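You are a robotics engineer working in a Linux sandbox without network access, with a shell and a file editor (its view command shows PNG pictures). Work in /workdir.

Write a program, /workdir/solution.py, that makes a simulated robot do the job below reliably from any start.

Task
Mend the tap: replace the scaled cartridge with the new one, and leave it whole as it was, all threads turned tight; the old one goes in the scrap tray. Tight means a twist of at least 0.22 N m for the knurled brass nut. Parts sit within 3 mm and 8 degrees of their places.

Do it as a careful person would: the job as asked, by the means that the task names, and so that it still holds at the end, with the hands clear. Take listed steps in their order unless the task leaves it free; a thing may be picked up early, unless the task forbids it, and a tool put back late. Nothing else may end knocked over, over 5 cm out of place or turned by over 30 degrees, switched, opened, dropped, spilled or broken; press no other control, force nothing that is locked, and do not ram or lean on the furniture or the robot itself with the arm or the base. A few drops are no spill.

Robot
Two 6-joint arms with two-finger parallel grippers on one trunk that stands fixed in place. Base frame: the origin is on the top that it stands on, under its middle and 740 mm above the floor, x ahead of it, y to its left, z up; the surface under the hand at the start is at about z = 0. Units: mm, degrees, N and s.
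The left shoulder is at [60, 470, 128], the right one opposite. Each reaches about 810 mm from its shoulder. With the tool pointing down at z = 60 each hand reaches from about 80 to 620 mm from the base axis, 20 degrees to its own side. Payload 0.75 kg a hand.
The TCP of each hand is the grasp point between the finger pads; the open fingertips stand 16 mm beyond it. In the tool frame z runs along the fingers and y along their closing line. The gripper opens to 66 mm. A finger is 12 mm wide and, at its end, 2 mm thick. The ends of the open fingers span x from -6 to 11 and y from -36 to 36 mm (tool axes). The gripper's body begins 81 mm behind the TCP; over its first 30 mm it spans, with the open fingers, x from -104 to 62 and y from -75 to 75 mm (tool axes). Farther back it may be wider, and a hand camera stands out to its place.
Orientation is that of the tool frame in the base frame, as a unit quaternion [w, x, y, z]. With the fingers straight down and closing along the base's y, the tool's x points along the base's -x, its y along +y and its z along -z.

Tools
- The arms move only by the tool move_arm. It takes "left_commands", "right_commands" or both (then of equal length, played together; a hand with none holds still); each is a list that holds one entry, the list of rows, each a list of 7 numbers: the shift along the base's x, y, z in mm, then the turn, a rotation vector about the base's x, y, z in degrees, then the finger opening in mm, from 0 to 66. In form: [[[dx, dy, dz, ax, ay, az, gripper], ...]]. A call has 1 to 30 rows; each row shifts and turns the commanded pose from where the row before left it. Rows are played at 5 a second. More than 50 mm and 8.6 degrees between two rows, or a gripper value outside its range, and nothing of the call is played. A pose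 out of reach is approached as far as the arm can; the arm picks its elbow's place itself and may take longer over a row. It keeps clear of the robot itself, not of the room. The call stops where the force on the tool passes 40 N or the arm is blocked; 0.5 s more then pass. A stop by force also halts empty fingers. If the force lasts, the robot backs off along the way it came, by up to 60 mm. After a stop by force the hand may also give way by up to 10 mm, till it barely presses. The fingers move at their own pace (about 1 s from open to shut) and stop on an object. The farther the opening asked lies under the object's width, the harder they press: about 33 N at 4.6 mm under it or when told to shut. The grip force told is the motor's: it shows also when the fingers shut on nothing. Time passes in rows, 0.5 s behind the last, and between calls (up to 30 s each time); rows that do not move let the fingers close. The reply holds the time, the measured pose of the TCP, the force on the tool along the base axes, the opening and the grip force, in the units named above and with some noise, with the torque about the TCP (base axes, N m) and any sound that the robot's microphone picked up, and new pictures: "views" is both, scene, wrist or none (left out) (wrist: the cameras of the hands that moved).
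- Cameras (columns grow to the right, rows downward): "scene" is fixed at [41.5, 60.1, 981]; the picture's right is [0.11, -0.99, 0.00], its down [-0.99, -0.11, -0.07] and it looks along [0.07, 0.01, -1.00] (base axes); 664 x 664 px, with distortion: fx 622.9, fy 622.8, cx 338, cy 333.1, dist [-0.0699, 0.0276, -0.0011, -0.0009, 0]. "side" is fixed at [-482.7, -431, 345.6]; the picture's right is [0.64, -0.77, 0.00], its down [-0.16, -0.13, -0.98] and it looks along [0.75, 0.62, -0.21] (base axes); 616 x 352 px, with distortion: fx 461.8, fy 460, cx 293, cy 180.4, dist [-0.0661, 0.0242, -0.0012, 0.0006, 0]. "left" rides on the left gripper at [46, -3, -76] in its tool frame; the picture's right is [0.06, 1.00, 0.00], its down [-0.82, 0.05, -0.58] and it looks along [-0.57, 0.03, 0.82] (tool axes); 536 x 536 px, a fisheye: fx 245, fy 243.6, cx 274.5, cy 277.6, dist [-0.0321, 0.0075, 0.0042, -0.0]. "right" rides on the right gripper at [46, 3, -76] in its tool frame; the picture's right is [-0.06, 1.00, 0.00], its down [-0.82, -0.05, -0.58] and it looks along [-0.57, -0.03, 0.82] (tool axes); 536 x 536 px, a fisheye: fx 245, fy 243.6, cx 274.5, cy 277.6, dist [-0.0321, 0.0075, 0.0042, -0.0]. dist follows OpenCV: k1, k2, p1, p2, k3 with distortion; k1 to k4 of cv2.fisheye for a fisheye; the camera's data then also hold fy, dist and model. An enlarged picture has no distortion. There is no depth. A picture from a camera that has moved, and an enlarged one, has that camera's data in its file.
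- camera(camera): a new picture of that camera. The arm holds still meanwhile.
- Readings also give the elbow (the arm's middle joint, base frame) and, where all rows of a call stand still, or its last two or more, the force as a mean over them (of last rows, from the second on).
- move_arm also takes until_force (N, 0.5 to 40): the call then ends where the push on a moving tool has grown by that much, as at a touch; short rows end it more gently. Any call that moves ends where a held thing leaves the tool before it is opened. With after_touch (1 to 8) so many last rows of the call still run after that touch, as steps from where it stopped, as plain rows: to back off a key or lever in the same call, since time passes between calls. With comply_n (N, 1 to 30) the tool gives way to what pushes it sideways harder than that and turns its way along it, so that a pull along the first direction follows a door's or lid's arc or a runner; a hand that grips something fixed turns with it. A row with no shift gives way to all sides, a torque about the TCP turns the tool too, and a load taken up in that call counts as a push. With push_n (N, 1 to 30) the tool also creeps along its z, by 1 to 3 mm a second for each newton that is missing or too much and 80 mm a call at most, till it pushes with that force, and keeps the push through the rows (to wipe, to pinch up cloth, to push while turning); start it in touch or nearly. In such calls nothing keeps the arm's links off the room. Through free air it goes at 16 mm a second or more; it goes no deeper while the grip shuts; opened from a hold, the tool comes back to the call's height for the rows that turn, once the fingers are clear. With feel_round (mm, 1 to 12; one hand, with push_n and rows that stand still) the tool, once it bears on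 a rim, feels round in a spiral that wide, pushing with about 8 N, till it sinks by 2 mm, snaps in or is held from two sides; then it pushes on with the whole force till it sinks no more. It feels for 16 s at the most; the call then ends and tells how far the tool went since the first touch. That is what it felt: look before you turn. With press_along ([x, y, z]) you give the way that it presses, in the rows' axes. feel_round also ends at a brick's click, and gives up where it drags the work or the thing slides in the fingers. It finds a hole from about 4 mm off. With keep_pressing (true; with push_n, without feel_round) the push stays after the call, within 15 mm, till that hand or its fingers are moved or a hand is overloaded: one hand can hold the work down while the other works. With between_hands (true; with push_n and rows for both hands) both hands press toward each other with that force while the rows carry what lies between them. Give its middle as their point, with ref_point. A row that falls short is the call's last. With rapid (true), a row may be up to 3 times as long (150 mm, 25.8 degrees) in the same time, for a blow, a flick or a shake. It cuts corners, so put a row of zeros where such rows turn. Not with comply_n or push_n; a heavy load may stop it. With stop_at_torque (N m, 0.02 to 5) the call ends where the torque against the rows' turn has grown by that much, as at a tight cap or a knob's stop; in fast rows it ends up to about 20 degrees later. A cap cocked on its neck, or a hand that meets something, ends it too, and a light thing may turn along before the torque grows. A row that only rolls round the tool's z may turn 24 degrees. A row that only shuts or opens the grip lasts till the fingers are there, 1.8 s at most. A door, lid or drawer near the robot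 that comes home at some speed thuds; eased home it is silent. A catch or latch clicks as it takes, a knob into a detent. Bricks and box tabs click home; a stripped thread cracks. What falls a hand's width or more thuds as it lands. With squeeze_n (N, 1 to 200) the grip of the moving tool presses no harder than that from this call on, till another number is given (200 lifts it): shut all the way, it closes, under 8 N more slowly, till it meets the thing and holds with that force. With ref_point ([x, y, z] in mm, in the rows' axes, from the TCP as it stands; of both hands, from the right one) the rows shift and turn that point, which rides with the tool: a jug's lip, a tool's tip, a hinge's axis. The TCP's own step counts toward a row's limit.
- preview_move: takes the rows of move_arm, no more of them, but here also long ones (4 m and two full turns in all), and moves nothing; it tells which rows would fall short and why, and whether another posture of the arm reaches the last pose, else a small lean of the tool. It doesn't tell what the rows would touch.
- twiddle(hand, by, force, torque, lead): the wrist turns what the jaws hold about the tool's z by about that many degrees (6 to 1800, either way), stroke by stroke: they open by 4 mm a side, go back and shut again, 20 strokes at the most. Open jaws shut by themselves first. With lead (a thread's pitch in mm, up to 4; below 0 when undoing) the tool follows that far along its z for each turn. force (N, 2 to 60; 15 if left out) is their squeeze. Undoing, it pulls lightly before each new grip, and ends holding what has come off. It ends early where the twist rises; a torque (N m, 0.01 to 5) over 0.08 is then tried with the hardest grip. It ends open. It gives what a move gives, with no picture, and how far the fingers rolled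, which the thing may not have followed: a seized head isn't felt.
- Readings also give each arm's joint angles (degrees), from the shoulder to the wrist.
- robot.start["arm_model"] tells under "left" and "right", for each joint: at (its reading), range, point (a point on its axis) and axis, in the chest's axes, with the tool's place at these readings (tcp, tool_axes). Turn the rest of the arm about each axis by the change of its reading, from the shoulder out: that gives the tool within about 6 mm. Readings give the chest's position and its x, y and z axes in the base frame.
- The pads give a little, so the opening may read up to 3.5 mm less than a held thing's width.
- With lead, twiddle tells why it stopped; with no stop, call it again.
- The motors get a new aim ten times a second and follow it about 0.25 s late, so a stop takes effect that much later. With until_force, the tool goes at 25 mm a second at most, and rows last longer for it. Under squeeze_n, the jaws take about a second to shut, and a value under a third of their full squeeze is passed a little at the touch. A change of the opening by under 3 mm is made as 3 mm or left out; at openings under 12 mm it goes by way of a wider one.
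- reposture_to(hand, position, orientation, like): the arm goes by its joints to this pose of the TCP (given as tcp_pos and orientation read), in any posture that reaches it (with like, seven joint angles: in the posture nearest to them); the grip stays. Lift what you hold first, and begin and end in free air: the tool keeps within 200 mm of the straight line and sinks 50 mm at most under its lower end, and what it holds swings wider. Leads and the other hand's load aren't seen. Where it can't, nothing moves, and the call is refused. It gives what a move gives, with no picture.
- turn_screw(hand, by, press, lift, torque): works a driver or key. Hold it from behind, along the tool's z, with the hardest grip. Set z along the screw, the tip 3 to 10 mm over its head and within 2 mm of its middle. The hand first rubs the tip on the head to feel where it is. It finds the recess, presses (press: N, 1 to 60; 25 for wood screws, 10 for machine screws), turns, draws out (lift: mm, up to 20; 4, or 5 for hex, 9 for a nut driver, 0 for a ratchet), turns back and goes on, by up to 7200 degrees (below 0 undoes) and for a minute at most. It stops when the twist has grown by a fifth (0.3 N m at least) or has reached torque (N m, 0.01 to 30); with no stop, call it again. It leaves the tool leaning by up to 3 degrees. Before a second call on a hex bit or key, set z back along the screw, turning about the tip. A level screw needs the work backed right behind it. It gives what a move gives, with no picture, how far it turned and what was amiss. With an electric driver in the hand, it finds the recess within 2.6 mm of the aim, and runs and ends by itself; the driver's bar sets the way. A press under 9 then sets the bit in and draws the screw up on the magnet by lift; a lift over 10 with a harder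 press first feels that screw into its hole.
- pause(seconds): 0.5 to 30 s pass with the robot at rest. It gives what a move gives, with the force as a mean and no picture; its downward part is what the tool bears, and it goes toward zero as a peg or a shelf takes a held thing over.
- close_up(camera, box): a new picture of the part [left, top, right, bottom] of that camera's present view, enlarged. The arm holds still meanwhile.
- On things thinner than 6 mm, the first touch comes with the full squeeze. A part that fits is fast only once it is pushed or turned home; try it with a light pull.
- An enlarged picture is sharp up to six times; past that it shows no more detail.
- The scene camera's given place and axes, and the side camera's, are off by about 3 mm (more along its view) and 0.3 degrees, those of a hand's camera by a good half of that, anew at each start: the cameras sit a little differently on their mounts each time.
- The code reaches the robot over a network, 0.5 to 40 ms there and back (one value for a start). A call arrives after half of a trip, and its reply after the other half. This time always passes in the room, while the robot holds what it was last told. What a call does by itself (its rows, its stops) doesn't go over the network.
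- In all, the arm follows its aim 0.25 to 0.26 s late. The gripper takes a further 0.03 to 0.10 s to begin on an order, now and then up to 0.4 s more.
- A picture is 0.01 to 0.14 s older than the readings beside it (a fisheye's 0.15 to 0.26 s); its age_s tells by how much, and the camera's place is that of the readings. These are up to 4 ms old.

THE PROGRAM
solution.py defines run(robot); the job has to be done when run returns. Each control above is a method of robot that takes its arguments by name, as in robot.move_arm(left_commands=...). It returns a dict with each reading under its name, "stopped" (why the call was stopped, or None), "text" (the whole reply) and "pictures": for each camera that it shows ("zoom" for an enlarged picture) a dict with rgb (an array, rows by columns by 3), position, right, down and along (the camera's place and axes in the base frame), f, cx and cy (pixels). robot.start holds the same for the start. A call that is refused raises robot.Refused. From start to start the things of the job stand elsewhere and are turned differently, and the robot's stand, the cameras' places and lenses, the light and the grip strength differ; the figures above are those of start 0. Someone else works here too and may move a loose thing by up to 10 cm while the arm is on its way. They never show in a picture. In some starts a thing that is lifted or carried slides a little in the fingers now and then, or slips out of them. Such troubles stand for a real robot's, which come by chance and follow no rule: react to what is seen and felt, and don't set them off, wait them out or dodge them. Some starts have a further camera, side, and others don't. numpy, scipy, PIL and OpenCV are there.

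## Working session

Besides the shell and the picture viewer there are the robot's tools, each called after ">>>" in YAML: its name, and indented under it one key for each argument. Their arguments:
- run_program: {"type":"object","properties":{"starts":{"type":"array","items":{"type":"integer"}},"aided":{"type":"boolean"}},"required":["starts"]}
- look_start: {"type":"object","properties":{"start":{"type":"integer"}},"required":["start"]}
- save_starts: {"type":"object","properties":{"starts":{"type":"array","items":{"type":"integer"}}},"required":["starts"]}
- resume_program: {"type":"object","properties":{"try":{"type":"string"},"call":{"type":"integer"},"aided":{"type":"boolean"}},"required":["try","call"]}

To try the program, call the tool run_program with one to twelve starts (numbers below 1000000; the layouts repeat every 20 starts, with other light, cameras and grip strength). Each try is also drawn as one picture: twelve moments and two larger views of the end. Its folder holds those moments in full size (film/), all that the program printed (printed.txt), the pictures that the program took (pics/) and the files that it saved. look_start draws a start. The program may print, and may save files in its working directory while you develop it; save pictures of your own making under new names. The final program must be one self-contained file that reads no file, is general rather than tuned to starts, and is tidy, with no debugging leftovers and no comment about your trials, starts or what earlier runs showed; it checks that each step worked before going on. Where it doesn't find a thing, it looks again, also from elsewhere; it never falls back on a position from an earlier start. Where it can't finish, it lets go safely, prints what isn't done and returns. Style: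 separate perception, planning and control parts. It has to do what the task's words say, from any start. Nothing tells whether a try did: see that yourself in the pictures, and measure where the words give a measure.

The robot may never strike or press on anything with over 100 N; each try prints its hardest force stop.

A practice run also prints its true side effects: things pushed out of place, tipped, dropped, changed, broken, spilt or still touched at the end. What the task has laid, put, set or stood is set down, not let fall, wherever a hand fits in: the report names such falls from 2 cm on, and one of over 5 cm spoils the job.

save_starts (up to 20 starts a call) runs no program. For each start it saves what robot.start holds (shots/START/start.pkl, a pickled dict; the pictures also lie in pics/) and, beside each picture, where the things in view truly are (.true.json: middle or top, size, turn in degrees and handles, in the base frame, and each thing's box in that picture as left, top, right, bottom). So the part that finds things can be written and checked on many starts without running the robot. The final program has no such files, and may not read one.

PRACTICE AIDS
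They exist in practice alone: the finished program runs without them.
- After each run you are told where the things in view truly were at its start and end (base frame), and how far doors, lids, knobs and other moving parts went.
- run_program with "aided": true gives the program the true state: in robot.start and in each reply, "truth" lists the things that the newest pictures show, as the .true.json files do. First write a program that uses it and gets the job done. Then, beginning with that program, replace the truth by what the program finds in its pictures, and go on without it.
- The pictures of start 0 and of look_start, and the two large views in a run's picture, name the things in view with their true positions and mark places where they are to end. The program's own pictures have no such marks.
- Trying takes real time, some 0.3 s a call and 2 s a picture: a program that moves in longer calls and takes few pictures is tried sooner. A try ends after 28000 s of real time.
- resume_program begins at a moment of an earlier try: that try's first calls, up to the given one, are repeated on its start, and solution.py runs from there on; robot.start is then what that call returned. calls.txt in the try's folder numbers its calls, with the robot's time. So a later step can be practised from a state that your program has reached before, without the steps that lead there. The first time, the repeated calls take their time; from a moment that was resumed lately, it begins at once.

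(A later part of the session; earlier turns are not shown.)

```bash
cd /workdir; sed -n '/^take off the ring/,$p' runs/030_start4/log.txt | grep -v "search scrap\|search new" | cut -c1-175
```

```text
take off the ring
   #29 t174 match ring s0.74 [226.5  48.1  88.5] y-0.4 t0.1 d[ 0.1 -0.5 -1.5  0.   0.1 -0. ] true [221.0, 50.0] z90.0 y-178.0 t0
    c118 settle x1 [227.4  47.8 166.5] y-71 o57.4 M0.04 miss [-0.9  0.3  1.5  0.1  0.1  0.2]
    c120 settle x1 [226.1  48.3 109.2] y-71 o57.4 M-0.04 miss [ 0.4 -0.2  0.8  0.4  0.   0.1]
    c121 set_fingers[0.0] x1 [225.1  48.4 107.4] y-70 o33.8 M0.01 under [225.   48.4  87.4]
   #30 t181 match scaled cartridge s0.70 [225.6  48.9  48.1] y1.3 t0.2 d[-0.9  0.2  0.1  0.1  0.1  1.8] true [221.0, 49.0] z48.0 y-178.0 t0
   #33 t189 match ring s0.87 [ 80.  101.   31.3] y109.4 t5.2 d[-0.6  0.7  2.2 -1.9 -1.1  0. ] true [76.0, 101.0] z30.0 y-69.0 t3
    c129 touch_down x1 [80.5 98.7 26.2] y40 o33.8 M0.00 under [79.5 97.1  8.5]
    c131 set_fingers[53.8] x1 [ 80.1 100.2  25.8] y39 o53.8 M0.01 under [79.  98.7  8. ]
   #34 t195 search ring (None,25) s1.00 [78.3 95.9  0. ] y-0.0 t0.0 true [75.0, 97.0] z0.0 y-69.0 t0
   #35 t195 match ring s0.76 [79.  96.7  0.3] y109.6 t0.2 d[ 0.5 -0.9  0.3 -0.2  0.1 -0. ] true [75.0, 97.0] z0.0 y-69.0 t0
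put the scaled cartridge into the scrap tray
   #38 t202 match scaled cartridge s0.73 [226.1  48.4  48.2] y0.8 t0.0 d[ 0.5 -0.5  0.1 -0.   0.  -0.6] true [221.0, 49.0] z48.0 y-178.0 t0
    c137 settle x1 [226.4  46.8 165.7] y-89 o31.9 M0.06 miss [-0.3  1.6  2.3 -0.1  0.1 -0. ]
    c146 settle x8 [226.4  49.1 127.8] y-89 o31.9 M0.00 miss [-0.3 -0.7  1.2 -0.5 -0.3  0.2]
    c147 set_fingers[0.0] x1 [226.4  48.6 127.8] y-90 o8.1 M0.04 under [225.6  49.   46.8]
   #41 t218 match scaled cartridge s0.78 [117.8 -58.9  21.4] y-9.1 t0.5 d[-0.6  0.5 -1.9 -0.3  0.1  0.9] true [114.0, -59.0] z20.0 y171.0 t0
    c154 touch_down x2 [121.5 -64.3  83.7] y-100 o7.9 M0.04 under [121.2 -64.8   0.8]
    c156 set_fingers[27.9] x1 [122.  -63.9  83.1] y-100 o28.1 M0.01 under [121.8 -64.3   0.2]
   #42 t227 search scaled cartridge (None,25) s0.79 [122.6 -63.4   0. ] y-0.0 t0.0 true [119.0, -64.0] z0.0 y170.0 t0
   #43 t227 match scaled cartridge s0.79 [122.8 -64.3   0.8] y-10.7 t0.3 d[ 0.3 -0.9  0.8 -0.3 -0.  -1.7] true [119.0, -64.0] z0.0 y170.0 t0
   #44 t227 match scaled cartridge s0.58 [123.1 -64.3   0.9] y15.2 t0.9 d[ 0.2 -1.1  0.9 -0.7 -0.5 -5.7] true [119.0, -64.0] z0.0 y170.0 t0
   #45 t227 match scaled cartridge s0.78 [122.7 -64.3   0.9] y-11.4 t0.3 d[ 0.7 -0.6  0.9 -0.3 -0.1 27.7] true [119.0, -64.0] z0.0 y170.0 t0
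   #46 t241 match FINGERS s0.90 [ 0.2 -0.6 -0.8] y-0.2 t0.2 d[ 0.2 -0.6 -0.8  0.2 -0.  -0.2]
   #47 t241 search tap (fisheye,80) s0.89 [226.4  40.6   0. ] y-0.0 t0.0
   #48 t241 match BOARD s0.93 [227.1  47.   -2. ] y-1.0 t2.8 d[ 0.7  6.4 -2.  -2.5 -1.2 -1. ]
   #49 t241 match tap s0.74 [227.4  47.2  -3.4] y-0.8 t1.5 d[ 0.3  0.3 -1.4  1.1  0.5  0.2]
   cal [-1.  -1.4  1.8  1.  -1.4 -1.3] [ 0.4 -0.3  0.7] [-0. -0.  0.] [226.4  48.6   0. ] y-0.4 t0.0 res [ 0.  -0.1 -0. ] 0.1
   #50 t243 match tap s0.71 [225.7  47.7  -1.9] y-0.5 t0.4 d[-0.7 -0.9 -1.9 -0.4 -0.1 -0. ]
   cal [-1.1 -1.1  1.   1.1 -0.7 -1.2] [ 0.4 -0.3  0.7] [-0.1 -0.2  0. ] [226.4  48.6   0. ] y-0.4 t0.0 res [ 0.2 -0.6  0.6] 1.2
   #51 t245 search scaled cartridge (None,25) s0.86 [122.8 -64.3   0.8] y-0.0 t0.0 true [119.0, -64.0] z0.0 y170.0 t0
   #52 t245 match scaled cartridge s0.71 [123.8 -62.6   1.5] y-10.5 t0.5 d[0.7 1.9 0.7 0.5 0.  0.2] true [119.0, -64.0] z0.0 y170.0 t0
   #53 t245 match scaled cartridge s0.70 [123.8 -62.6   1.5] y-9.8 t0.5 d[  1.6   1.3   0.7   0.5  -0.1 -29.1] true [119.0, -64.0] z0.0 y170.0 t0
   #54 t245 match scaled cartridge s0.58 [123.8 -62.6   1.8] y-15.5 t0.6 d[-0.3  1.9  1.   0.5  0.3 25.3] true [119.0, -64.0] z0.0 y170.0 t0
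    c169 settle x1 [124.7 -62.3 122.1] y79 o32.0 M0.06 miss [-0.8 -0.3 -0.6 -0.   0.4  0.1]
    c175 settle x5 [123.8 -62.4  83.2] y79 o32.0 M0.03 miss [-0.  -0.2 -0.7 -0.2 -0.1  0.3]
    c176 set_fingers[0.0] x1 [123.9 -62.   84.9] y79 o8.1 M0.01 under [123.7 -61.3   3.9]
   #56 t259 match scaled cartridge s0.77 [ 214.3 -264.    61.4] y-39.5 t1.4 d[ 0.6 -2.2 -2.6  0.1 -0.3  0.3] true [212.0, -264.0] z61.0 y141.0 t1
    c183 touch_down x2 [ 215.3 -274.5   87.8] y50 o7.9 M-0.04 under [ 213.6 -276.9    4.2]
    c185 set_fingers[27.9] x1 [ 214.8 -276.9   88. ] y50 o28.1 M-0.02 under [ 212.9 -280.1    4.5]
   #57 t268 search scaled cartridge (None,25) s0.87 [ 212.2 -279.7    4. ] y-0.0 t0.0 true [211.0, -277.0] z4.0 y141.0 t0
   #58 t268 match scaled cartridge s0.72 [ 213.5 -278.6    4.3] y-40.6 t0.2 d[ 0.3  1.6  0.3  0.2 -0.1 -0.8] true [211.0, -277.0] z4.0 y141.0 t0
   #59 t268 match scaled cartridge s0.57 [ 213.6 -278.8    4.2] y-30.1 t0.5 d[  1.2   1.2   0.2  -0.   -0.5 -20.4] true [211.0, -277.0] z4.0 y141.0 t0
   #60 t268 match scaled cartridge s0.54 [ 213.6 -278.7    4.1] y-70.5 t0.5 d[-0.4  1.7  0.1  0.5 -0.3 -0.7] true [211.0, -277.0] z4.0 y141.0 t0
fit the new cartridge
   #62 t272 match new cartridge s0.68 [285.3 -47.9   2. ] y32.3 t0.3 d[ 0.3 -0.3  2.  -0.  -0.3 32.3] true [280.0, -47.0] z0.0 y-145.0 t0
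   #63 t272 match new cartridge s0.70 [285.3 -47.9   2.1] y33.4 t0.3 d[ 0.1 -0.4  2.1 -0.2 -0.3  3.4] true [280.0, -47.0] z0.0 y-145.0 t0
   #64 t272 match new cartridge s0.70 [285.4 -48.    2.1] y-55.9 t0.4 d[  0.5  -0.1   2.1   0.3  -0.3 -25.9] true [280.0, -47.0] z0.0 y-145.0 t0
    c191 settle x2 [285.8 -46.4 123.4] y124 o32.0 M0.04 miss [-0.5 -1.5 -1.4 -0.2 -0.1 -0.2]
    c197 settle x5 [285.9 -48.7  82. ] y123 o32.0 M-0.02 miss [-0.6  0.8  1.   0.5 -0.   0.1]
    c198 set_fingers[0.0] x1 [285.6 -49.   82.3] y123 o7.9 M0.04 under [285.5 -49.8   1.3]
   #66 t287 match new cartridge s0.74 [120.1 -55.1  34. ] y70.1 t1.3 d[0.1 1.6 1.2 0.5 0.1 0.2] true [117.0, -57.0] z33.0 y-109.0 t1
    c205 touch_down x2 [122.3 -62.8  85.2] y160 o7.9 M0.04 under [121.1 -61.7   5.4]
    c207 set_fingers[27.9] x1 [122.2 -65.5  85.1] y160 o28.1 M0.03 under [120.9 -65.3   5.4]
   #68 t296 match new cartridge s0.75 [121.4 -61.8   0.9] y70.8 t0.3 d[ 0.  -0.3  0.9 -0.2 -0.2  0.8] true [118.0, -63.0] z0.0 y-110.0 t0
   #69 t296 match new cartridge s0.74 [121.4 -61.8   0.8] y72.2 t0.3 d[ -0.1  -0.3   0.8  -0.3  -0.2 -27.8] true [118.0, -63.0] z0.0 y-110.0 t0
   #70 t296 match new cartridge s0.56 [121.2 -61.7   0.3] y51.5 t0.3 d[ 0.1  0.   0.3  0.2 -0.3 11.5] true [118.0, -63.0] z0.0 y-110.0 t0
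   #72 t313 match new cartridge s0.80 [120.8 -63.9   0.2] y69.7 t0.2 d[-0.8  0.3 -0.7 -0.1  0.2 -1.1] true [118.0, -63.0] z0.0 y-110.0 t0
   #73 t313 match new cartridge s0.79 [120.9 -63.9   0.3] y70.5 t0.2 d[ -0.6   0.7  -0.6  -0.1   0.2 -30.3] true [118.0, -63.0] z0.0 y-110.0 t0
   #74 t313 match new cartridge s0.80 [120.9 -63.9   0.3] y69.1 t0.2 d[-0.9 -0.2 -0.6 -0.1  0.1 28.2] true [118.0, -63.0] z0.0 y-110.0 t0
   lug 69 true [118.0, -63.0] z0.0 y-110.0 t0
   #76 t316 match new cartridge s0.74 [121.1 -62.7   0.6] y70.9 t0.1 d[-0.1 -0.3  0.3 -0.1  0.   1.8] true [118.0, -63.0] z0.0 y-110.0 t0
   #77 t316 match new cartridge s0.74 [121.  -62.7   0.6] y71.4 t0.1 d[ -0.2  -0.1   0.3   0.    0.1 -27.6] true [118.0, -63.0] z0.0 y-110.0 t0
   #78 t316 match new cartridge s0.53 [121.3 -62.7   0.2] y41.0 t0.3 d[ 0.2 -0.4 -0.1 -0.1 -0.2  2. ] true [118.0, -63.0] z0.0 y-110.0 t0
    c218 settle x2 [122.7 -62.1 120.8] y-19 o32.0 M-0.07 miss [-1.6 -0.6 -0.2 -0.1  0.3 -0.4]
    c220 settle x1 [121.2 -62.   82.6] y-19 o32.0 M0.03 miss [-0.1 -0.7 -1.   0.2 -0.  -0.1]
    c221 set_fingers[0.0] x1 [121.  -62.1  82.5] y-19 o7.9 M0.03 under [121.  -62.4   1.5]
   #79 t327 match new cartridge s0.84 [225.5  45.3  95.4] y-0.6 t2.0 d[-0.7  0.6 -0.6 -0.   0.1 -0.1] true [221.0, 45.0] z94.0 y179.0 t2
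   #80 t327 match tap s0.86 [226.5  49.    0.8] y-0.6 t0.1 d[ 0.   0.4  0.8 -0.  -0.1 -0.2]
   cal [ 0.9  0.2  0.1 -1.5 -2.3 -1.1] [ 1.3  2.2 -0.3] [-0.5 -0.  -0. ] [226.4  48.6   0. ] y-0.4 t0.0 res [ 0.2 -0.3 -0.6] 1.6
    c227 settle x3 [228.1  46.6 171.1] y-90 o7.9 M0.03 miss [-1.2  1.5  0.5 -0.4 -0.2  0.1]
    c230 settle x2 [226.9  48.2 165.7] y-90 o7.9 M-0.09 miss [-0.  -0.2 -0.1  0.2  0.2 -0.3]
    c234 touch_down x4 [224.6  49.3 129.7] y-90 o7.9 M-0.04 under [224.8  47.9  48.1]
    c236 set_fingers[27.9] x1 [223.9  50.4 129.7] y-90 o28.1 M0.08 under [223.9  49.7  48.1]
   #81 t345 match new cartridge s0.75 [226.1  47.8  47.7] y-1.0 t0.1 d[-0.3 -0.8 -0.3 -0.   0.1 -0.5] true [221.0, 48.0] z48.0 y180.0 t0
fit the ring
   #82 t351 search ring (None,25) s1.00 [79.  96.7  0.3] y-0.0 t0.0 true [75.0, 97.0] z0.0 y-69.0 t0
   #83 t351 match ring s0.76 [79.4 96.6 -0.3] y109.6 t0.2 d[-0.1 -0.3 -0.6 -0.2  0.  -0. ] true [75.0, 97.0] z0.0 y-69.0 t0
    c242 settle x2 [78.3 96.2 44.9] y49 o58.0 M0.01 miss [ 1.1  0.5 -3.2  0.3 -0.1  0.1]
    c246 settle x3 [79.6 95.4 20.3] y50 o58.0 M-0.05 miss [-0.2  1.2 -0.6 -0.6  0.2 -0. ]
    c247 set_fingers[0.0] x1 [78.9 93.3 20.4] y50 o32.9 M0.02 under [79.  93.4  0.4]
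   #84 t365 match ring s0.72 [225.3  43.1 149.7] y-10.3 t1.1 d[ 1.1 -2.6 -0.6 -2.9 -1.4  0. ] true [220.0, 45.0] z149.0 y170.0 t3
   #85 t365 match tap s0.89 [226.1  48.5   0.4] y-0.4 t0.0 d[-0.3 -0.2  0.4  0.   0.  -0. ]
   cal [ 0.9  0.2  0.1 -1.5 -2.3 -1.1] [ 1.3  2.2 -0.3] [-0.5 -0.  -0. ] [226.4  48.6   0. ] y-0.4 t0.0 res [ 0.2  0.1 -0.3] 1.7
    c251 settle x1 [226.5  48.9 162.8] y-70 o32.9 M-0.03 miss [-0.5  1.3  1.9  0.2 -0.2 -0.3]
    c253 settle x1 [226.6  49.9 132.9] y-70 o32.9 M0.03 miss [-0.5  0.4 -0.2  0.3  0.1 -0. ]
    c256 touch_down x3 [225.   51.5 109.5] y-70 o32.9 M0.01 under [225.4  49.7  88.7]
    c258 set_fingers[52.9] x1 [225.   53.7 109.6] y-70 o52.9 M-0.01 under [225.4  52.1  88.9]
   #86 t378 match ring s0.85 [227.   49.1  88. ] y-0.4 t0.1 d[ 0.6  0.5 -2.  -0.   0.1 -0. ] true [221.0, 51.0] z90.0 y170.0 t0
fit the nut
   #87 t382 search nut (None,25) s0.66 [ 40.6 224.5   2.2] y-0.0 t0.0 true [34.0, 223.0] z0.0 y-32.0 t0
   #88 t382 match nut s0.76 [ 40.3 221.3  -0.1] y158.1 t0.1 d[-0.9  3.1 -2.3  0.1  0.1 -0. ] true [34.0, 223.0] z0.0 y-32.0 t0
    c263 settle x1 [ 38.6 222.6  63.7] y-92 o65.9 M0.03 miss [ 1.7 -1.2  2.2 -0.3 -0.3 -0.1]
    c265 settle x1 [ 40.5 220.5  26.8] y-92 o65.9 M0.03 miss [-0.3  0.8  0.1  0.5  0.1  0.1]
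    c266 set_fingers[0.0] x1 [ 41.6 220.6  26.9] y-92 o45.4 M0.00 under [ 41.7 220.4  -0.1]
   #89 t394 match nut s0.85 [222.4  43.7 147. ] y-88.6 t1.5 d[ 0.9 -1.4  0.9 -0.1 -0.5 -0. ] true [218.0, 44.0] z146.0 y82.0 t1
   #90 t394 match tap s0.88 [225.8  48.6   0.3] y-0.3 t0.1 d[-0.6 -0.   0.3 -0.1  0.1  0.1]
   cal [ 0.9  0.2  0.1 -1.5 -2.3 -1.1] [ 1.3  2.2 -0.3] [-0.5 -0.  -0. ] [226.4  48.6   0. ] y-0.4 t0.0 res [ 0.1 -0.1 -0.3] 1.7
    c271 settle x2 [229.2  49.8 170.9] y22 o45.4 M-0.03 miss [-1.5 -0.5 -0.8  0.  -0.2 -0.6]
    c275 settle x3 [227.2  49.4 126.5] y21 o45.4 M0.08 miss [ 0.5 -0.1  1.6 -0.  -0.   0.8]
    c278 touch_down x3 [226.7  49.8 102.2] y20 o45.4 M0.07 under [225.4  49.   76.1]
    c279 roll[150.0] x1 [224.3  47.5 100.9] y-129 o45.5 M0.10 under [224.5  49.6  74.8]
    c280 set_fingers[66.0] x1 [228.1  50.5  98.1] y-129 o65.5 M0.06 under [228.2  53.   72. ]
    c281 roll[-150.8] x1 [229.1  53.8  94.7] y21 o65.5 M-0.04 under [227.1  55.3  68.7]
    c283 settle x2 [226.5  48.3 101.1] y22 o65.5 M0.05 miss [-0.1  0.3 -0.1  0.1  0.5 -0.2]
    c284 set_fingers[0.0] x1 [226.2  49.6 101.4] y22 o45.4 M0.11 under [225.1  48.6  75.2]
    c285 roll[180.0] x1 [224.6  48.5 101.2] y-158 o45.5 M0.07 under [225.8  50.3  75.1]
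    c286 set_fingers[66.0] x1 [224.7  48.3 101.1] y-158 o66.1 M0.01 under [226.   50.1  75. ]
    c287 roll[-180.0] x1 [223.6  51.1 106.6] y20 o66.1 M-0.01 under [221.9  51.8  80.5]
    c290 settle x3 [227.   48.6 101.3] y22 o66.1 M0.02 miss [-0.5 -0.  -0.3 -0.2  0.1  0. ]
    c291 set_fingers[0.0] x1 [226.5  49.7 101.3] y22 o45.4 M-0.11 under [225.2  48.8  75.2]
    c292 roll[180.0] x1 [224.3  48.5 101.3] y-158 o45.5 M0.09 under [225.4  50.5  75.2]
    c293 set_fingers[66.0] x1 [224.4  51.2 101.7] y-158 o65.5 M0.04 under [225.6  53.6  75.6]
    c294 roll[-179.8] x1 [222.3  51.1 106.2] y20 o65.5 M-0.04 under [220.5  52.8  80.2]
    c296 settle x2 [227.5  48.7 100.2] y22 o65.5 M0.03 miss [-1.1 -0.1  0.8  0.  -0.1 -0.2]
    c297 set_fingers[0.0] x1 [226.8  50.  100.3] y22 o45.4 M0.07 under [225.4  49.1  74.1]
    c298 roll[180.0] x1 [223.8  48.  100.4] y-159 o45.5 M0.04 under [224.8  50.2  74.3]
    c299 set_fingers[66.0] x1 [223.9  47.9 100.3] y-159 o65.7 M0.01 under [224.9  50.1  74.2]
    c300 roll[-180.3] x1 [223.6  50.3 106.4] y21 o65.7 M-0.04 under [221.6  51.5  80.3]
    c303 settle x3 [226.3  49.4 101.4] y22 o65.7 M0.02 miss [ 0.1 -0.7 -0.4  0.   0.1 -0.2]
    c304 set_fingers[0.0] x1 [226.   49.8 101.3] y22 o45.4 M0.07 under [224.7  48.8  75.2]
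    c305 roll[180.0] x1 [224.7  48.5 100.9] y-158 o45.5 M0.05 under [225.9  50.3  74.8]
    c306 set_fingers[66.0] x1 [224.8  48.3 100.9] y-158 o65.5 M0.01 under [226.   50.1  74.8]
    c307 roll[-179.7] x1 [223.6  50.9 106.2] y20 o65.5 M-0.05 under [222.   51.5  80.1]
    c309 settle x2 [227.6  49.  101.6] y22 o65.5 M-0.00 miss [-1.1 -0.4 -0.6  0.1  0.4  0. ]
    c310 set_fingers[0.0] x1 [227.6  50.2 101.7] y21 o45.4 M0.11 under [226.5  49.4  75.6]
    c311 roll[180.0] x1 [223.3  48.  101.9] y-158 o45.5 M0.08 under [224.7  50.2  75.9]
    c312 set_fingers[66.0] x1 [223.2  51.5 102.3] y-159 o65.5 M0.02 under [224.6  54.1  76.3]
    c313 roll[-180.4] x1 [222.7  51.2 106.8] y21 o65.5 M-0.05 under [221.2  53.1  80.7]
    c315 settle x2 [227.   48.3 101. ] y22 o65.5 M0.11 miss [-0.5  0.3 -0.   0.1  0.2  0. ]
    c316 set_fingers[0.0] x1 [226.8  49.9 100.8] y22 o45.4 M0.08 under [225.5  49.1  74.7]
    c317 t480.3 !! stopped in row 6 (left hand): the torque grew by the amount asked; the commanded pose is now the measured one / None {'stop_at_torque': 0.15}
    c317 roll[180.0] x1 [226.9  48.6 100.7] y-19 o45.4 M-0.39 under [225.1  48.6  74.5]
    c318 set_fingers[66.0] x1 [227.4  49.4 100.6] y-18 o66.1 M0.01 under [225.6  49.5  74.4]
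    c319 roll[-39.7] x1 [229.   50.6 101.3] y21 o66.1 M-0.04 under [227.8  49.8  75.2]
    c328 settle x9 [227.   47.5 102.5] y21 o66.1 M0.06 miss [-0.6  1.2 -1.5  0.3 -0.1  0.1]
    c329 set_fingers[0.0] x1 [226.1  49.3 102. ] y21 o46.6 M0.06 under [224.6  48.5  75.9]
    c335 set_fingers[65.4] x1 [224.4  49.  101.7] y10 o65.3 M0.01 under [222.3  48.4  75.6]
   #91 t501 match nut s0.58 [226.2  49.4  71.9] y-0.4 t0.2 d[-0.2  0.8 -0.1 -0.1  0.2  0. ] true [221.0, 50.0] z72.0 y70.0 t0
fit the dome cover
   #92 t505 search dome cover (None,25) s0.75 [260.6 264.1  -0.6] y-0.0 t0.0 true [254.0, 263.0] z0.0 y-161.0 t0
   #93 t505 match dome cover s0.83 [260.8 261.1  -1.5] y20.0 t0.1 d[-0.9 -2.8 -0.8  0.1  0.1  0. ] true [254.0, 263.0] z0.0 y-161.0 t0
    c340 settle x1 [259.9 261.1  89.9] y-50 o65.3 M-0.04 miss [ 0.8  0.   0.6  0.1 -0.1  0.2]
    c343 settle x2 [260.9 260.6  40. ] y-50 o65.3 M0.03 miss [-0.1  0.6  0.6  0.1  0.   0.1]
    c344 set_fingers[0.0] x1 [260.6 261.3  39.6] y-50 o52.6 M-0.07 under [260.5 261.3  -2.4]
   #94 t516 match dome cover s0.83 [230.6  48.  147.4] y0.3 t0.4 d[-0.7  0.2  1.8 -0.3  0.2 -0. ] true [225.0, 49.0] z147.0 y180.0 t0
   #95 t516 match tap s0.60 [226.6  48.4   0.6] y-0.4 t0.1 d[ 0.2 -0.2  0.6  0.1  0.  -0. ]
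   cal [ 0.9  0.2  0.1 -1.5 -2.3 -1.1] [ 1.3  2.2 -0.3] [-0.5 -0.  -0.1] [226.4  48.6   0. ] y-0.4 t0.0 res [-0.2  0.3 -0.5] 1.7
    c349 settle x2 [226.2  47.6 182.8] y-70 o52.6 M0.01 miss [ 0.8  0.7  1.4  0.2 -0.2 -0. ]
    c351 settle x1 [226.4  47.7 148.3] y-70 o52.6 M0.05 miss [ 0.5  0.5 -0.1  0.3  0.1  0.3]
    c355 touch_down x4 [225.8  48.8  99.2] y-70 o52.6 M0.08 under [225.2  48.7  59. ]
    c359 t535.8 !! None / snap {'push_n': 24}
    c362 set_fingers[72.6] x1 [224.7  50.4  95.7] y-70 o65.5 M0.03 under [224.1  50.7  55.6]
   #96 t541 match dome cover s0.83 [226.4  48.7  57.5] y-0.4 t0.1 d[ 0.   0.  -0.5  0.1 -0.   0. ] true [221.0, 50.0] z58.0 y178.0 t0
fit the lever
   #97 t544 search lever (None,25) s0.82 [118.6 166.9   0.8] y-12.0 t0.0 true [118.0, 197.0] z0.0 y171.0 t0
   #98 t544 match lever s0.73 [118.7 164.1   0. ] y-9.4 t0.1 d[ 0.7 -2.8 -0.7 -0.1 -0.   2.6] true [118.0, 197.0] z0.0 y171.0 t0
    c367 settle x1 [117.9 165.   70.6] y-99 o60.5 M-0.02 miss [ 0.8 -1.   0.5 -0.2 -0.1 -0.1]
    c371 settle x3 [118.8 165.4  17.4] y-100 o60.5 M0.05 miss [-0.1 -1.4  0.7 -0.7 -0.1  0.2]
    c372 set_fingers[0.0] x1 [119.3 166.2  17.4] y-100 o36.5 M-0.03 under [119.3 166.5  -0.6]
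   #99 t556 match lever s0.76 [229.9  44.5 148.8] y0.1 t0.4 d[-0.4 -1.   0.9  0.1  0.1  0.6] true [224.0, 77.0] z147.0 y-179.0 t1
   #100 t556 match tap s0.70 [226.4  48.1   0.7] y-0.4 t0.3 d[-0.  -0.5  0.7 -0.2  0.2  0. ]
   cal [ 0.9  0.2  0.1 -1.5 -2.3 -1.1] [ 1.3  2.2 -0.3] [-0.6 -0.  -0.1] [226.4  48.6   0. ] y-0.4 t0.0 res [-0.2  0.1 -0.6] 1.7
    c376 settle x1 [226.5  48.3 159.3] y-90 o36.5 M-0.05 miss [ 0.3  1.4  1.7 -0.3  0.1 -0.6]
    c379 settle x2 [226.4  50.  155.5] y-91 o36.5 M0.07 miss [ 0.4 -0.4 -0.4  0.1  0.1  0. ]
    c381 touch_down x2 [226.3  51.3 148.6] y-91 o36.5 M0.01 under [225.9  50.1 131.5]
    c382 stir x1 [225.5  52.  135.7] y-91 o36.5 M0.01 under [225.2  50.6 118.6]
    c383 touch_down x1 [225.6  51.9 135.3] y-91 o36.5 M-0.00 under [225.3  50.5 118.2]
    c386 t577.1 !! None / snap {'push_n': 19}
    c389 set_fingers[56.5] x1 [224.8  52.7 133.8] y-91 o56.5 M0.02 under [224.3  51.4 116.8]
   #101 t582 match lever s0.74 [226.3  48.9 116.7] y-0.6 t0.2 d[-0.1  0.3 -0.3 -0.1  0.1 -0.2] true [221.0, 82.0] z117.0 y-180.0 t0
move the hands clear
The tap is mended.
```

View /workdir/runs/030_start4/film.png

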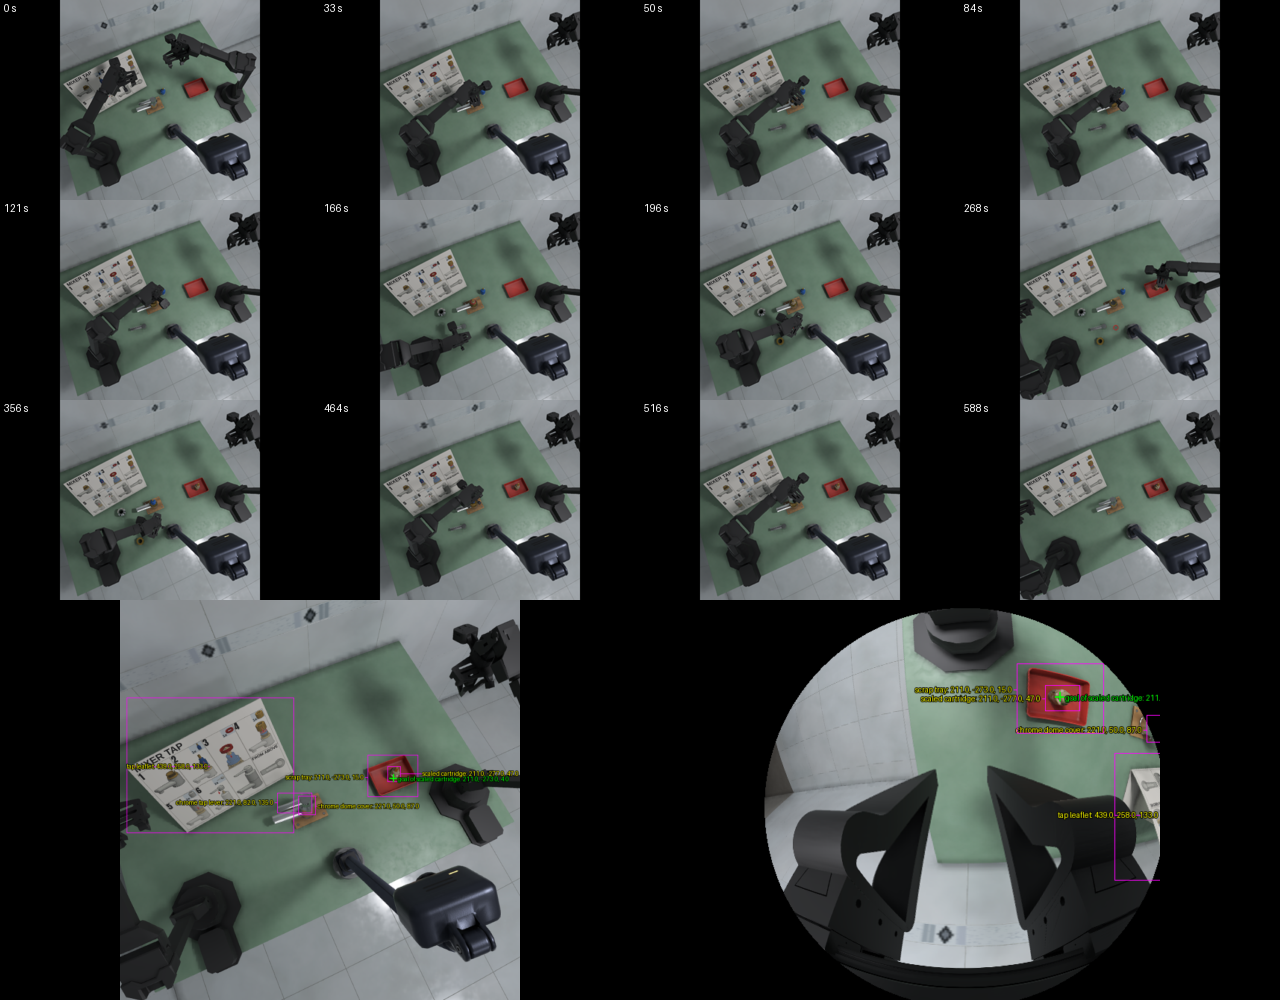

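```bash
cd /workdir; ls; wc -l src/*.py; cat build.py
```

```text
build.py
dev
mont.py
pics
runs
shots
solution.py
src
start0
view
  120 src/a_head.py
  185 src/c1_shapes.py
  126 src/c2_things.py
  215 src/d1_view.py
   28 src/d2_lug.py
   97 src/e1_arm.py
  214 src/e2_bench.py
  166 src/f1_hand.py
   38 src/f2_crew.py
  186 src/g1_scout.py
  311 src/g2_job.py
 1686 total
import sys,glob
s=''.join(open(f).read() for f in sorted(glob.glob('/workdir/src/*.py'))).rstrip('\n')+'\n'
open('/workdir/dev/sol.py','w').write(s)
a=sys.argv[1:]
if a:
    res=(glob.glob(f'/workdir/runs/{a[1]}*')[0]+'/replies.pkl',int(a[2])) if len(a)>2 else None
    s+=f'\n\n_RESUME={res!r}\n'+''.join(open(f'/workdir/dev/{t}.py').read() for t in a[0].split('+'))
open('/workdir/solution.py','w').write(s)
```

```bash
cd /workdir; cat src/a_head.py src/c1_shapes.py src/c2_things.py
```

```text
"""Mend the tap.

The lever, the dome cover, the nut and the ring are taken off and stood on the table, the scaled
cartridge is set into the scrap tray, the new one is put in with its lug in the slot, and the
other parts go back in reverse order.

Lengths are in mm and angles in degrees. A pose is a 4 x 4 matrix.
"""
from contextlib import suppress
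from dataclasses import dataclass, field
from functools import cached_property, partial

import cv2
import numpy as np
from scipy.optimize import least_squares
from scipy.spatial.transform import Rotation


class Mishap(Exception):
    """A step did not work out; it may be tried again."""


class GiveUp(Exception):
    """The job cannot be finished."""


# ======================================================================================
# Geometry
# ======================================================================================

DOWN = np.diag([-1.0, 1.0, -1.0, 1.0])  # the tool with its fingers straight down, at yaw 0
STILL = np.zeros(6)  # neither a shift nor a turn


def pose(position=(0, 0, 0), turn=(0, 0, 0)):
    """The pose with this position and this rotation vector."""
    matrix = np.eye(4)
    matrix[:3, :3] = cv2.Rodrigues(np.radians(np.asarray(turn, float)))[0]
    matrix[:3, 3] = position
    return matrix


def upright(x=0.0, y=0.0, z=0.0, yaw=0.0):
    return pose((x, y, z), (0, 0, yaw))


def inverse(matrix):
    return np.linalg.inv(matrix)


def carry(matrix, points):
    """Points given in the frame `matrix`, in the frame that it is given in."""
    return np.asarray(points, float) @ matrix[:3, :3].T + matrix[:3, 3]


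def turn_of(matrix):
    return Rotation.from_matrix(matrix[:3, :3]).as_rotvec(degrees=True)


def six(matrix):
    """Position and rotation vector in one array."""
    return np.r_[matrix[:3, 3], turn_of(matrix)]


def from_six(values):
    return pose(values[:3], values[3:])


def step_between(start, end):
    """The shift and the turn, both in base axes, that lead from one pose to the other."""
    return np.r_[end[:3, 3] - start[:3, 3], turn_of(end[:3, :3] @ start[:3, :3].T)]


def stepped(start, step):
    end = pose(turn=step[3:]) @ start
    end[:3, 3] = start[:3, 3] + step[:3]
    return end


def yaw_of(matrix):
    """The heading of a frame, upright or pointing down, taken from its y axis."""
    return np.degrees(np.arctan2(-matrix[0, 1], matrix[1, 1]))


def tilt_of(matrix):
    return np.degrees(np.arccos(np.clip(matrix[2, 2], -1, 1)))


def distance(one, other):
    """How far apart two poses are in plan."""
    return np.linalg.norm(one[:2, 3] - other[:2, 3])


def levelled(matrix):
    return upright(*matrix[:3, 3], yaw_of(matrix))


def wrap(angle, period=360.0):
    return (angle + period / 2) % period - period / 2


def circle(count):
    """Unit vectors evenly spread round the z axis."""
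    angle = np.linspace(0, 2 * np.pi, count, endpoint=False)
    return np.c_[np.cos(angle), np.sin(angle), np.zeros(count)]


def spread(*deviations):
    """The covariance of independent errors of these sizes."""
    return np.diag(np.square(np.array(deviations, float)))


def frame(position, axes):
    """The pose whose x, y and z axes are the rows of `axes`, made exactly square."""
    left, _, right = np.linalg.svd(np.array(axes, float).T)
    matrix = pose(position)
    matrix[:3, :3] = left @ right
    return matrix


# ======================================================================================
# What the things look like
# ======================================================================================

# How an edge shows: by any contrast, or by what lies inside it being warmer, bluer, redder or
# darker than what lies outside.
ANY, WARM, BLUE, RED, DARK = range(5)
TINTS = np.array([[0, 0, 0], [1, -0.3, -0.7], [-0.8, -0.2, 1], [1, -0.8, -0.2], [0, 0, 0]])


@dataclass
class Rim:
    """A level circle. Like all edges it is traced as points, tangents and outward directions.

    With `drop` it tops a wall of that height, whose foot is the outline where it faces the eye.
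    """
    radius: float
    z: float
    cue: int = ANY
    drop: float = 0.0
    hole: bool = False
    centre: tuple = (0, 0)
    count: int = 60

    def trace(self, eye):
        radial = circle(self.count)
        points = radial * self.radius + [*self.centre, self.z]
        out = -radial if self.hole else radial
        points[((eye - points) * out).sum(axis=1) > 0, 2] -= self.drop
        return points, np.cross([0, 0, 1], radial), out


@dataclass
class Wall:
    """The two sides of a standing cylinder, as the eye sees them."""
    radius: float
    low: float
    high: float
    cue: int = ANY
    count: int = 10

    def trace(self, eye):
        half = np.arccos(min(self.radius / np.hypot(*eye[:2]), 1))
        angle = np.repeat(np.arctan2(eye[1], eye[0]) + np.array([-half, half]), self.count)
        out = np.c_[np.cos(angle), np.sin(angle), np.zeros_like(angle)]
        points = out * self.radius
        points[:, 2] = np.tile(np.linspace(self.low, self.high, self.count), 2)
        return points, np.tile([0.0, 0, 1], (len(out), 1)), out


@dataclass
class Line:
    """A straight edge; `drop` is as for a rim."""
    start: tuple
    end: tuple
    out: tuple
    cue: int = ANY
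    count: int = 12
    drop: float = 0.0

    def trace(self, eye):
        points = np.linspace(self.start, self.end, self.count, dtype=float)
        if (eye - points[0]) @ self.out > 0:
            points[:, 2] -= self.drop
        along = points[-1] - points[0]
        along /= np.linalg.norm(along)
        return points, np.tile(along, (self.count, 1)), np.tile(self.out, (self.count, 1))


def rectangle(half_x, half_y, z, cue, count, drop=0.0, share=0.92):
    """The middle parts of the four sides of a level rectangle."""
    x, y = share * half_x, share * half_y
    return [line for s in (-1, 1) for line in (
        Line((s * half_x, -y, z), (s * half_x, y, z), (s, 0, 0), cue, count, drop),
        Line((-x, s * half_y, z), (x, s * half_y, z), (0, s, 0), cue, count, drop))]


def lathe(heights, radii, bore=None):
    """The test whether points lie well inside a turned body with this profile."""
    def inside(points):
        radius, z = np.hypot(points[..., 0], points[..., 1]), points[..., 2]
        solid = (radius < np.interp(z, heights, radii, -1, -1) - 0.5) & (z < heights[-1] - 0.4)
        return solid if bore is None else solid & (radius > np.interp(z, heights, bore) + 0.5)
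    return inside


def bar(half_width, near, far, middle, slope, half_height):
    """The test whether points lie inside a bar that rises along y."""
    def inside(points):
        x, y, z = np.moveaxis(points, -1, 0)
        return ((np.abs(x) < half_width) & (y > near) & (y < far)
                & (np.abs(z - middle - slope * y) < half_height))
    return inside


@dataclass
class Shape:
    """Edges that show in pictures, and the solids that may hide them."""
    edges: list
    solids: list = field(default_factory=list)

    def outline(self, eye, hiders=()):
        """Points, tangents, outward directions and cues of the edges that the eye can see.

        `hiders` are other shapes, each with the pose that leads from this frame into its own.
        """
        traces = [edge.trace(eye) for edge in self.edges]
        points, tangents, outward = (np.concatenate(column) for column in zip(*traces))
        cues = np.repeat([edge.cue for edge in self.edges], [len(trace[0]) for trace in traces])
        length = np.linalg.norm(eye - points, axis=1)
        depths = np.r_[np.arange(0.6, 10, 0.6), np.arange(10, 200, 2.0)]
        rays = points + (eye - points) * np.minimum(depths[:, None] / length, 1)[..., None]
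        seen = np.ones(len(points), bool)
        for shape, into in [(self, np.eye(4)), *hiders]:
            local = carry(into, rays)
            for inside in shape.solids:
                seen &= ~inside(local).any(axis=0)
        return points[seen], tangents[seen], outward[seen], cues[seen]


@dataclass
class Patch:
    """A level region that speaks for a thing (or, with a weight below 0, against it) by colour."""
    z: float
    colours: str
    weight: float
    region: callable


def annulus(inner, outer):
    return lambda x, y: (np.hypot(x, y) >= inner) & (np.hypot(x, y) < outer)


def box(half_x, near, far):
    return lambda x, y: (np.abs(x) < half_x) & (y > near) & (y < far)


def without(region, *holes):
    return lambda x, y: region(x, y) & ~np.any([hole(x, y) for hole in holes], axis=0)


@dataclass
class Block:
    """Room that a thing takes up: a rounded rectangle in plan, and its height."""
    top: float
    radius: float = 0.0
    half_width: float = 0.0
    near: float = 0.0
    far: float = 0.0

    def distance(self, x, y):
        beyond = np.maximum(np.maximum(self.near - y, y - self.far), 0)
        return np.hypot(np.maximum(np.abs(x) - self.half_width, 0), beyond) - self.radius


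@dataclass(eq=False)
class Thing:
    """A thing on the bench. Its frame stands upright in the middle of its underside."""
    name: str
    blocks: list
    extent: float = 0.0  # its patches lie within this distance of its middle
    patches: list = ()
    yaws: range = (0,)  # the headings that its patches tell apart


@dataclass(eq=False)
class Part(Thing):
    """A part of the tap. Turned as the tap is, it has its handle along +y or its lug along -y."""
    shape: Shape = None
    seat: float = 0.0  # height of its underside when it is in place
    proud: float = 0.0  # how far above that it rests until it is pressed or screwed home
    entry: float = 0.0  # how far above that it may first touch the tap on its way in
    grip: float = 0.0  # height of the TCP over its underside when it is held
    width: float = 0.0  # the opening of the fingers on it
    grip_yaws: tuple = ()  # how the tool may be turned against it; any way if there are none

    @property
    def height(self):
        return max(block.top for block in self.blocks)

    @property
    def radius(self):
        return self.blocks[0].radius


TRUNK = Thing("trunk", [Block(60, radius=50), Block(120, radius=38),
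                        Block(800, radius=22, near=15, far=170)])
TRUNK_PLACE = upright(yaw=90)

LEAFLET = Thing(
    "leaflet", [Block(min(2 * (depth + 20), 265), half_width=210, near=depth, far=195)
                for depth in range(0, 140, 20)],
    extent=260, yaws=range(-150, -29, 3),
    patches=[Patch(15, "white", 0.5, box(205, 0, 20)), Patch(70, "white", 0.5, box(205, 25, 45)),
             Patch(0, "white", -0.6, box(205, -30, -5)),
             Patch(40, "white", -0.4, without(box(245, 5, 35), box(215, 0, 40)))])

TRAY = Thing(
    "scrap tray", [Block(30, half_width=75, near=-55, far=55)], extent=110, yaws=range(0, 180, 4),
    patches=[Patch(28, "red", 1, box(74, -54, 54)),
             Patch(25, "red", -1, without(box(88, -68, 68), box(77, -57, 57)))])

TAP = Thing(
    "tap", [Block(12, half_width=45, near=-60, far=60), Block(80, radius=29),
            Block(80, radius=17, far=110)],
    extent=120, yaws=range(-180, 180, 6),
    patches=[Patch(8, "wood beige", 0.75, without(box(44, -59, 59), annulus(0, 30), box(17, 0, 60))),
             Patch(8, "wood beige", -0.6, without(box(58, -73, 73), box(47, -62, 62))),
             Patch(68, "grey", 0.25, box(9, 65, 115))])

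BOARD = Shape(rectangle(45, 60, 7.6, WARM, count=30, drop=7.2),
              [lathe([8, 58, 58.1, 80], [27, 27, 21, 21]), bar(17, 0, 125, 38, 0.2, 16)])

LEVER = Part(
    "lever", [Block(28, radius=20), Block(37, radius=11, far=74)], extent=86,
    yaws=range(-180, 180, 8),
    patches=[Patch(28, "grey", 0.6, annulus(0, 15)), Patch(32, "grey", 0.4, box(7, 20, 78)),
             Patch(28, "grey", -1, without(box(30, -30, 75), annulus(0, 21), box(15, 0, 80)))],
    shape=Shape([Rim(16, 27.7), Rim(20, 1, count=30)] + [line for s in (-1, 1) for line in (
                    Line((s * 9.95, 22, 26.2), (s * 8.65, 45, 27.5), (s, 0, 0)),
                    Line((s * 8.65, 47, 27.5), (s * 9.25, 78, 31.2), (s, 0, 0)))],
                [lathe([0, 22, 27.7], [19.5, 18, 16]), bar(8, 12, 84, 21, 0.12, 2)]),
    seat=117, proud=2, entry=17, grip=18, width=36.6, grip_yaws=(90, -90))

DOME = Part(
    "dome cover", [Block(58, radius=27)], extent=42,
    patches=[Patch(53, "grey", 1, annulus(15, 25)), Patch(48, "grey", -1, annulus(31, 41))],
    shape=Shape([Rim(27.2, 47.9), Rim(17.6, 58), Rim(13.5, 58, hole=True),
                 Rim(27.1, 0.3, count=40), Wall(27.1, 5, 45)],
                [lathe([0, 47.9, 58], [27, 27, 17.6], [24, 24, 13.5])]),
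    seat=58, proud=3, entry=46, grip=42, width=51.8)

NUT = Part(
    "nut", [Block(32, radius=24)], extent=42,
    patches=[Patch(32, "brass wood beige", 1, annulus(14, 22)),
             Patch(32, "brass wood beige", -0.3, annulus(0, 10)),
             Patch(30, "brass wood beige", -0.8, annulus(27, 37))],
    shape=Shape([Rim(22.1, 32), Rim(23.9, 29.8), Rim(13, 32, hole=True), Rim(23.8, 1.5, count=40),
                 Wall(23.8, 4, 27, count=6)],
                [lathe([0, 29.8, 32], [23.8, 23.8, 22], [19, 19, 13])]),
    seat=72, proud=4, entry=26, grip=27, width=45.4)

RING = Part(
    "ring", [Block(8, radius=17.5)], extent=36,
    patches=[Patch(7, "red", 1, annulus(13, 17)), Patch(7, "red", -0.5, annulus(0, 10)),
             Patch(7, "red", -0.5, annulus(21, 28))],
    shape=Shape([Rim(17.6, 8, RED, drop=8), Rim(12.8, 8, RED, drop=8, hole=True)],
                [lathe([0, 8], [17.6, 17.6], [12.8, 12.8])]),
    seat=90, entry=18, grip=20, width=33.7)


CARTRIDGE_SOLIDS = [lathe([0, 42, 42.1, 60], [17.5, 17.5, 12, 10.6]), bar(4.2, -4.2, 4.2, 70, 0, 14.5)]
LUG = Shape([Line((-2.8, y, 40), (2.8, y, 40), (0, -1, 0), count=5) for y in (-18.7, -19.6)],
            CARTRIDGE_SOLIDS)


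def cartridge(name, colours, cue):
    flats = (-4.57, 4.57)
    stem = [Line((x, y, 62), (x, y, 82), (x, y, 0), count=8) for x in flats for y in flats]
    for half, z in ((4.57, 60), (4.57, 84.3), (3.4, 86)):
        stem += rectangle(half, half, z, ANY, count=5, share=0.7)
    return Part(
        name, [Block(60, radius=18), Block(86, radius=7)], extent=42,
        patches=[Patch(42, colours, 0.4, annulus(9, 17)), Patch(14, colours, 0.4, annulus(9, 17)),
                 Patch(60, colours, 0.2, annulus(7, 12)), Patch(30, colours, -0.7, annulus(24, 36))],
        shape=Shape([Rim(17.65, 42), Rim(17.65, 0.3, count=40), Wall(17.65, 8, 38, cue),
                     Rim(12.1, 42, count=30), Rim(10.7, 60, count=30), *stem], CARTRIDGE_SOLIDS),
        seat=48, entry=32, grip=81, width=8, grip_yaws=(0, 90, 180, -90))


OLD_CARTRIDGE = cartridge("scaled cartridge", "beige wood grey", ANY)
NEW_CARTRIDGE = cartridge("new cartridge", "blue", BLUE)
CARTRIDGES = (OLD_CARTRIDGE, NEW_CARTRIDGE)
COVERS = (LEVER, DOME, NUT, RING)  # what lies over the cartridge, from the outside in


def tap_shape(fitted):
    """The edges of the tap and its board while these parts are on it."""
    screws = [Rim(3.5, 11.2, centre=(x, y), count=10) for x in (-33, 33) for y in (-48, 48)]
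    crown = [Rim(27.2, 105.9) if DOME in fitted else Rim(27, 58)]
    if LEVER in fitted:
        crown.append(Rim(16, 144.8))
    return Shape([*BOARD.edges, *screws, Rim(29, 11.7), *crown], BOARD.solids)


OPEN, SHUT = 66.0, 0.0

# The outline of the open fingers as a hand's camera sees it, in the tool frame.
FINGERS = Shape([line for s in (-1, 1) for line in (
    Line((9.1, s * 35.46, 14), (11.94, s * 41.47, 0), (1, 0, 1), DARK, count=16),
    Line((-2.5, s * 33, 15.4), (5, s * 33, 16.2), (0, -s, 0), DARK),
    Line((-1.7, s * 33, 13), (-6.1, s * 33, -12), (0, -s, 0), DARK, count=16))])


def finger_wedges(opening):
    """For each finger: three edges that enclose it in the picture, and a point between them."""
    edges = np.array([[(13.5, 8, 0), (10, 0, 16)], [(9, -0.7, 17), (-4, -0.7, 17)],
                      [(-4, -0.7, 13), (-7, -0.7, -12)]])
    return [((edges + [0, opening / 2, 0]) * [1, s, 1], np.array([3, s * (opening / 2 + 4), 5]))
            for s in (-1, 1)]


def gripper_underside(opening):
    """Points of the gripper, in the tool frame, that have to stay over whatever is below."""
    fingers = [(x, s * (opening / 2 + y), 16 - rise) for rise in (0, 25, 50) for s in (-1, 1)
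               for x in (-5 - 0.25 * rise, 9 + 0.2 * rise) for y in (0, 3 + 0.45 * rise)]
    body = [(x, y, -74) for x in np.linspace(-104, 64, 10) for y in np.linspace(-75, 75, 9)
            if abs(x) < 50 or abs(y) < 40]
    return np.array(fingers + body)
```

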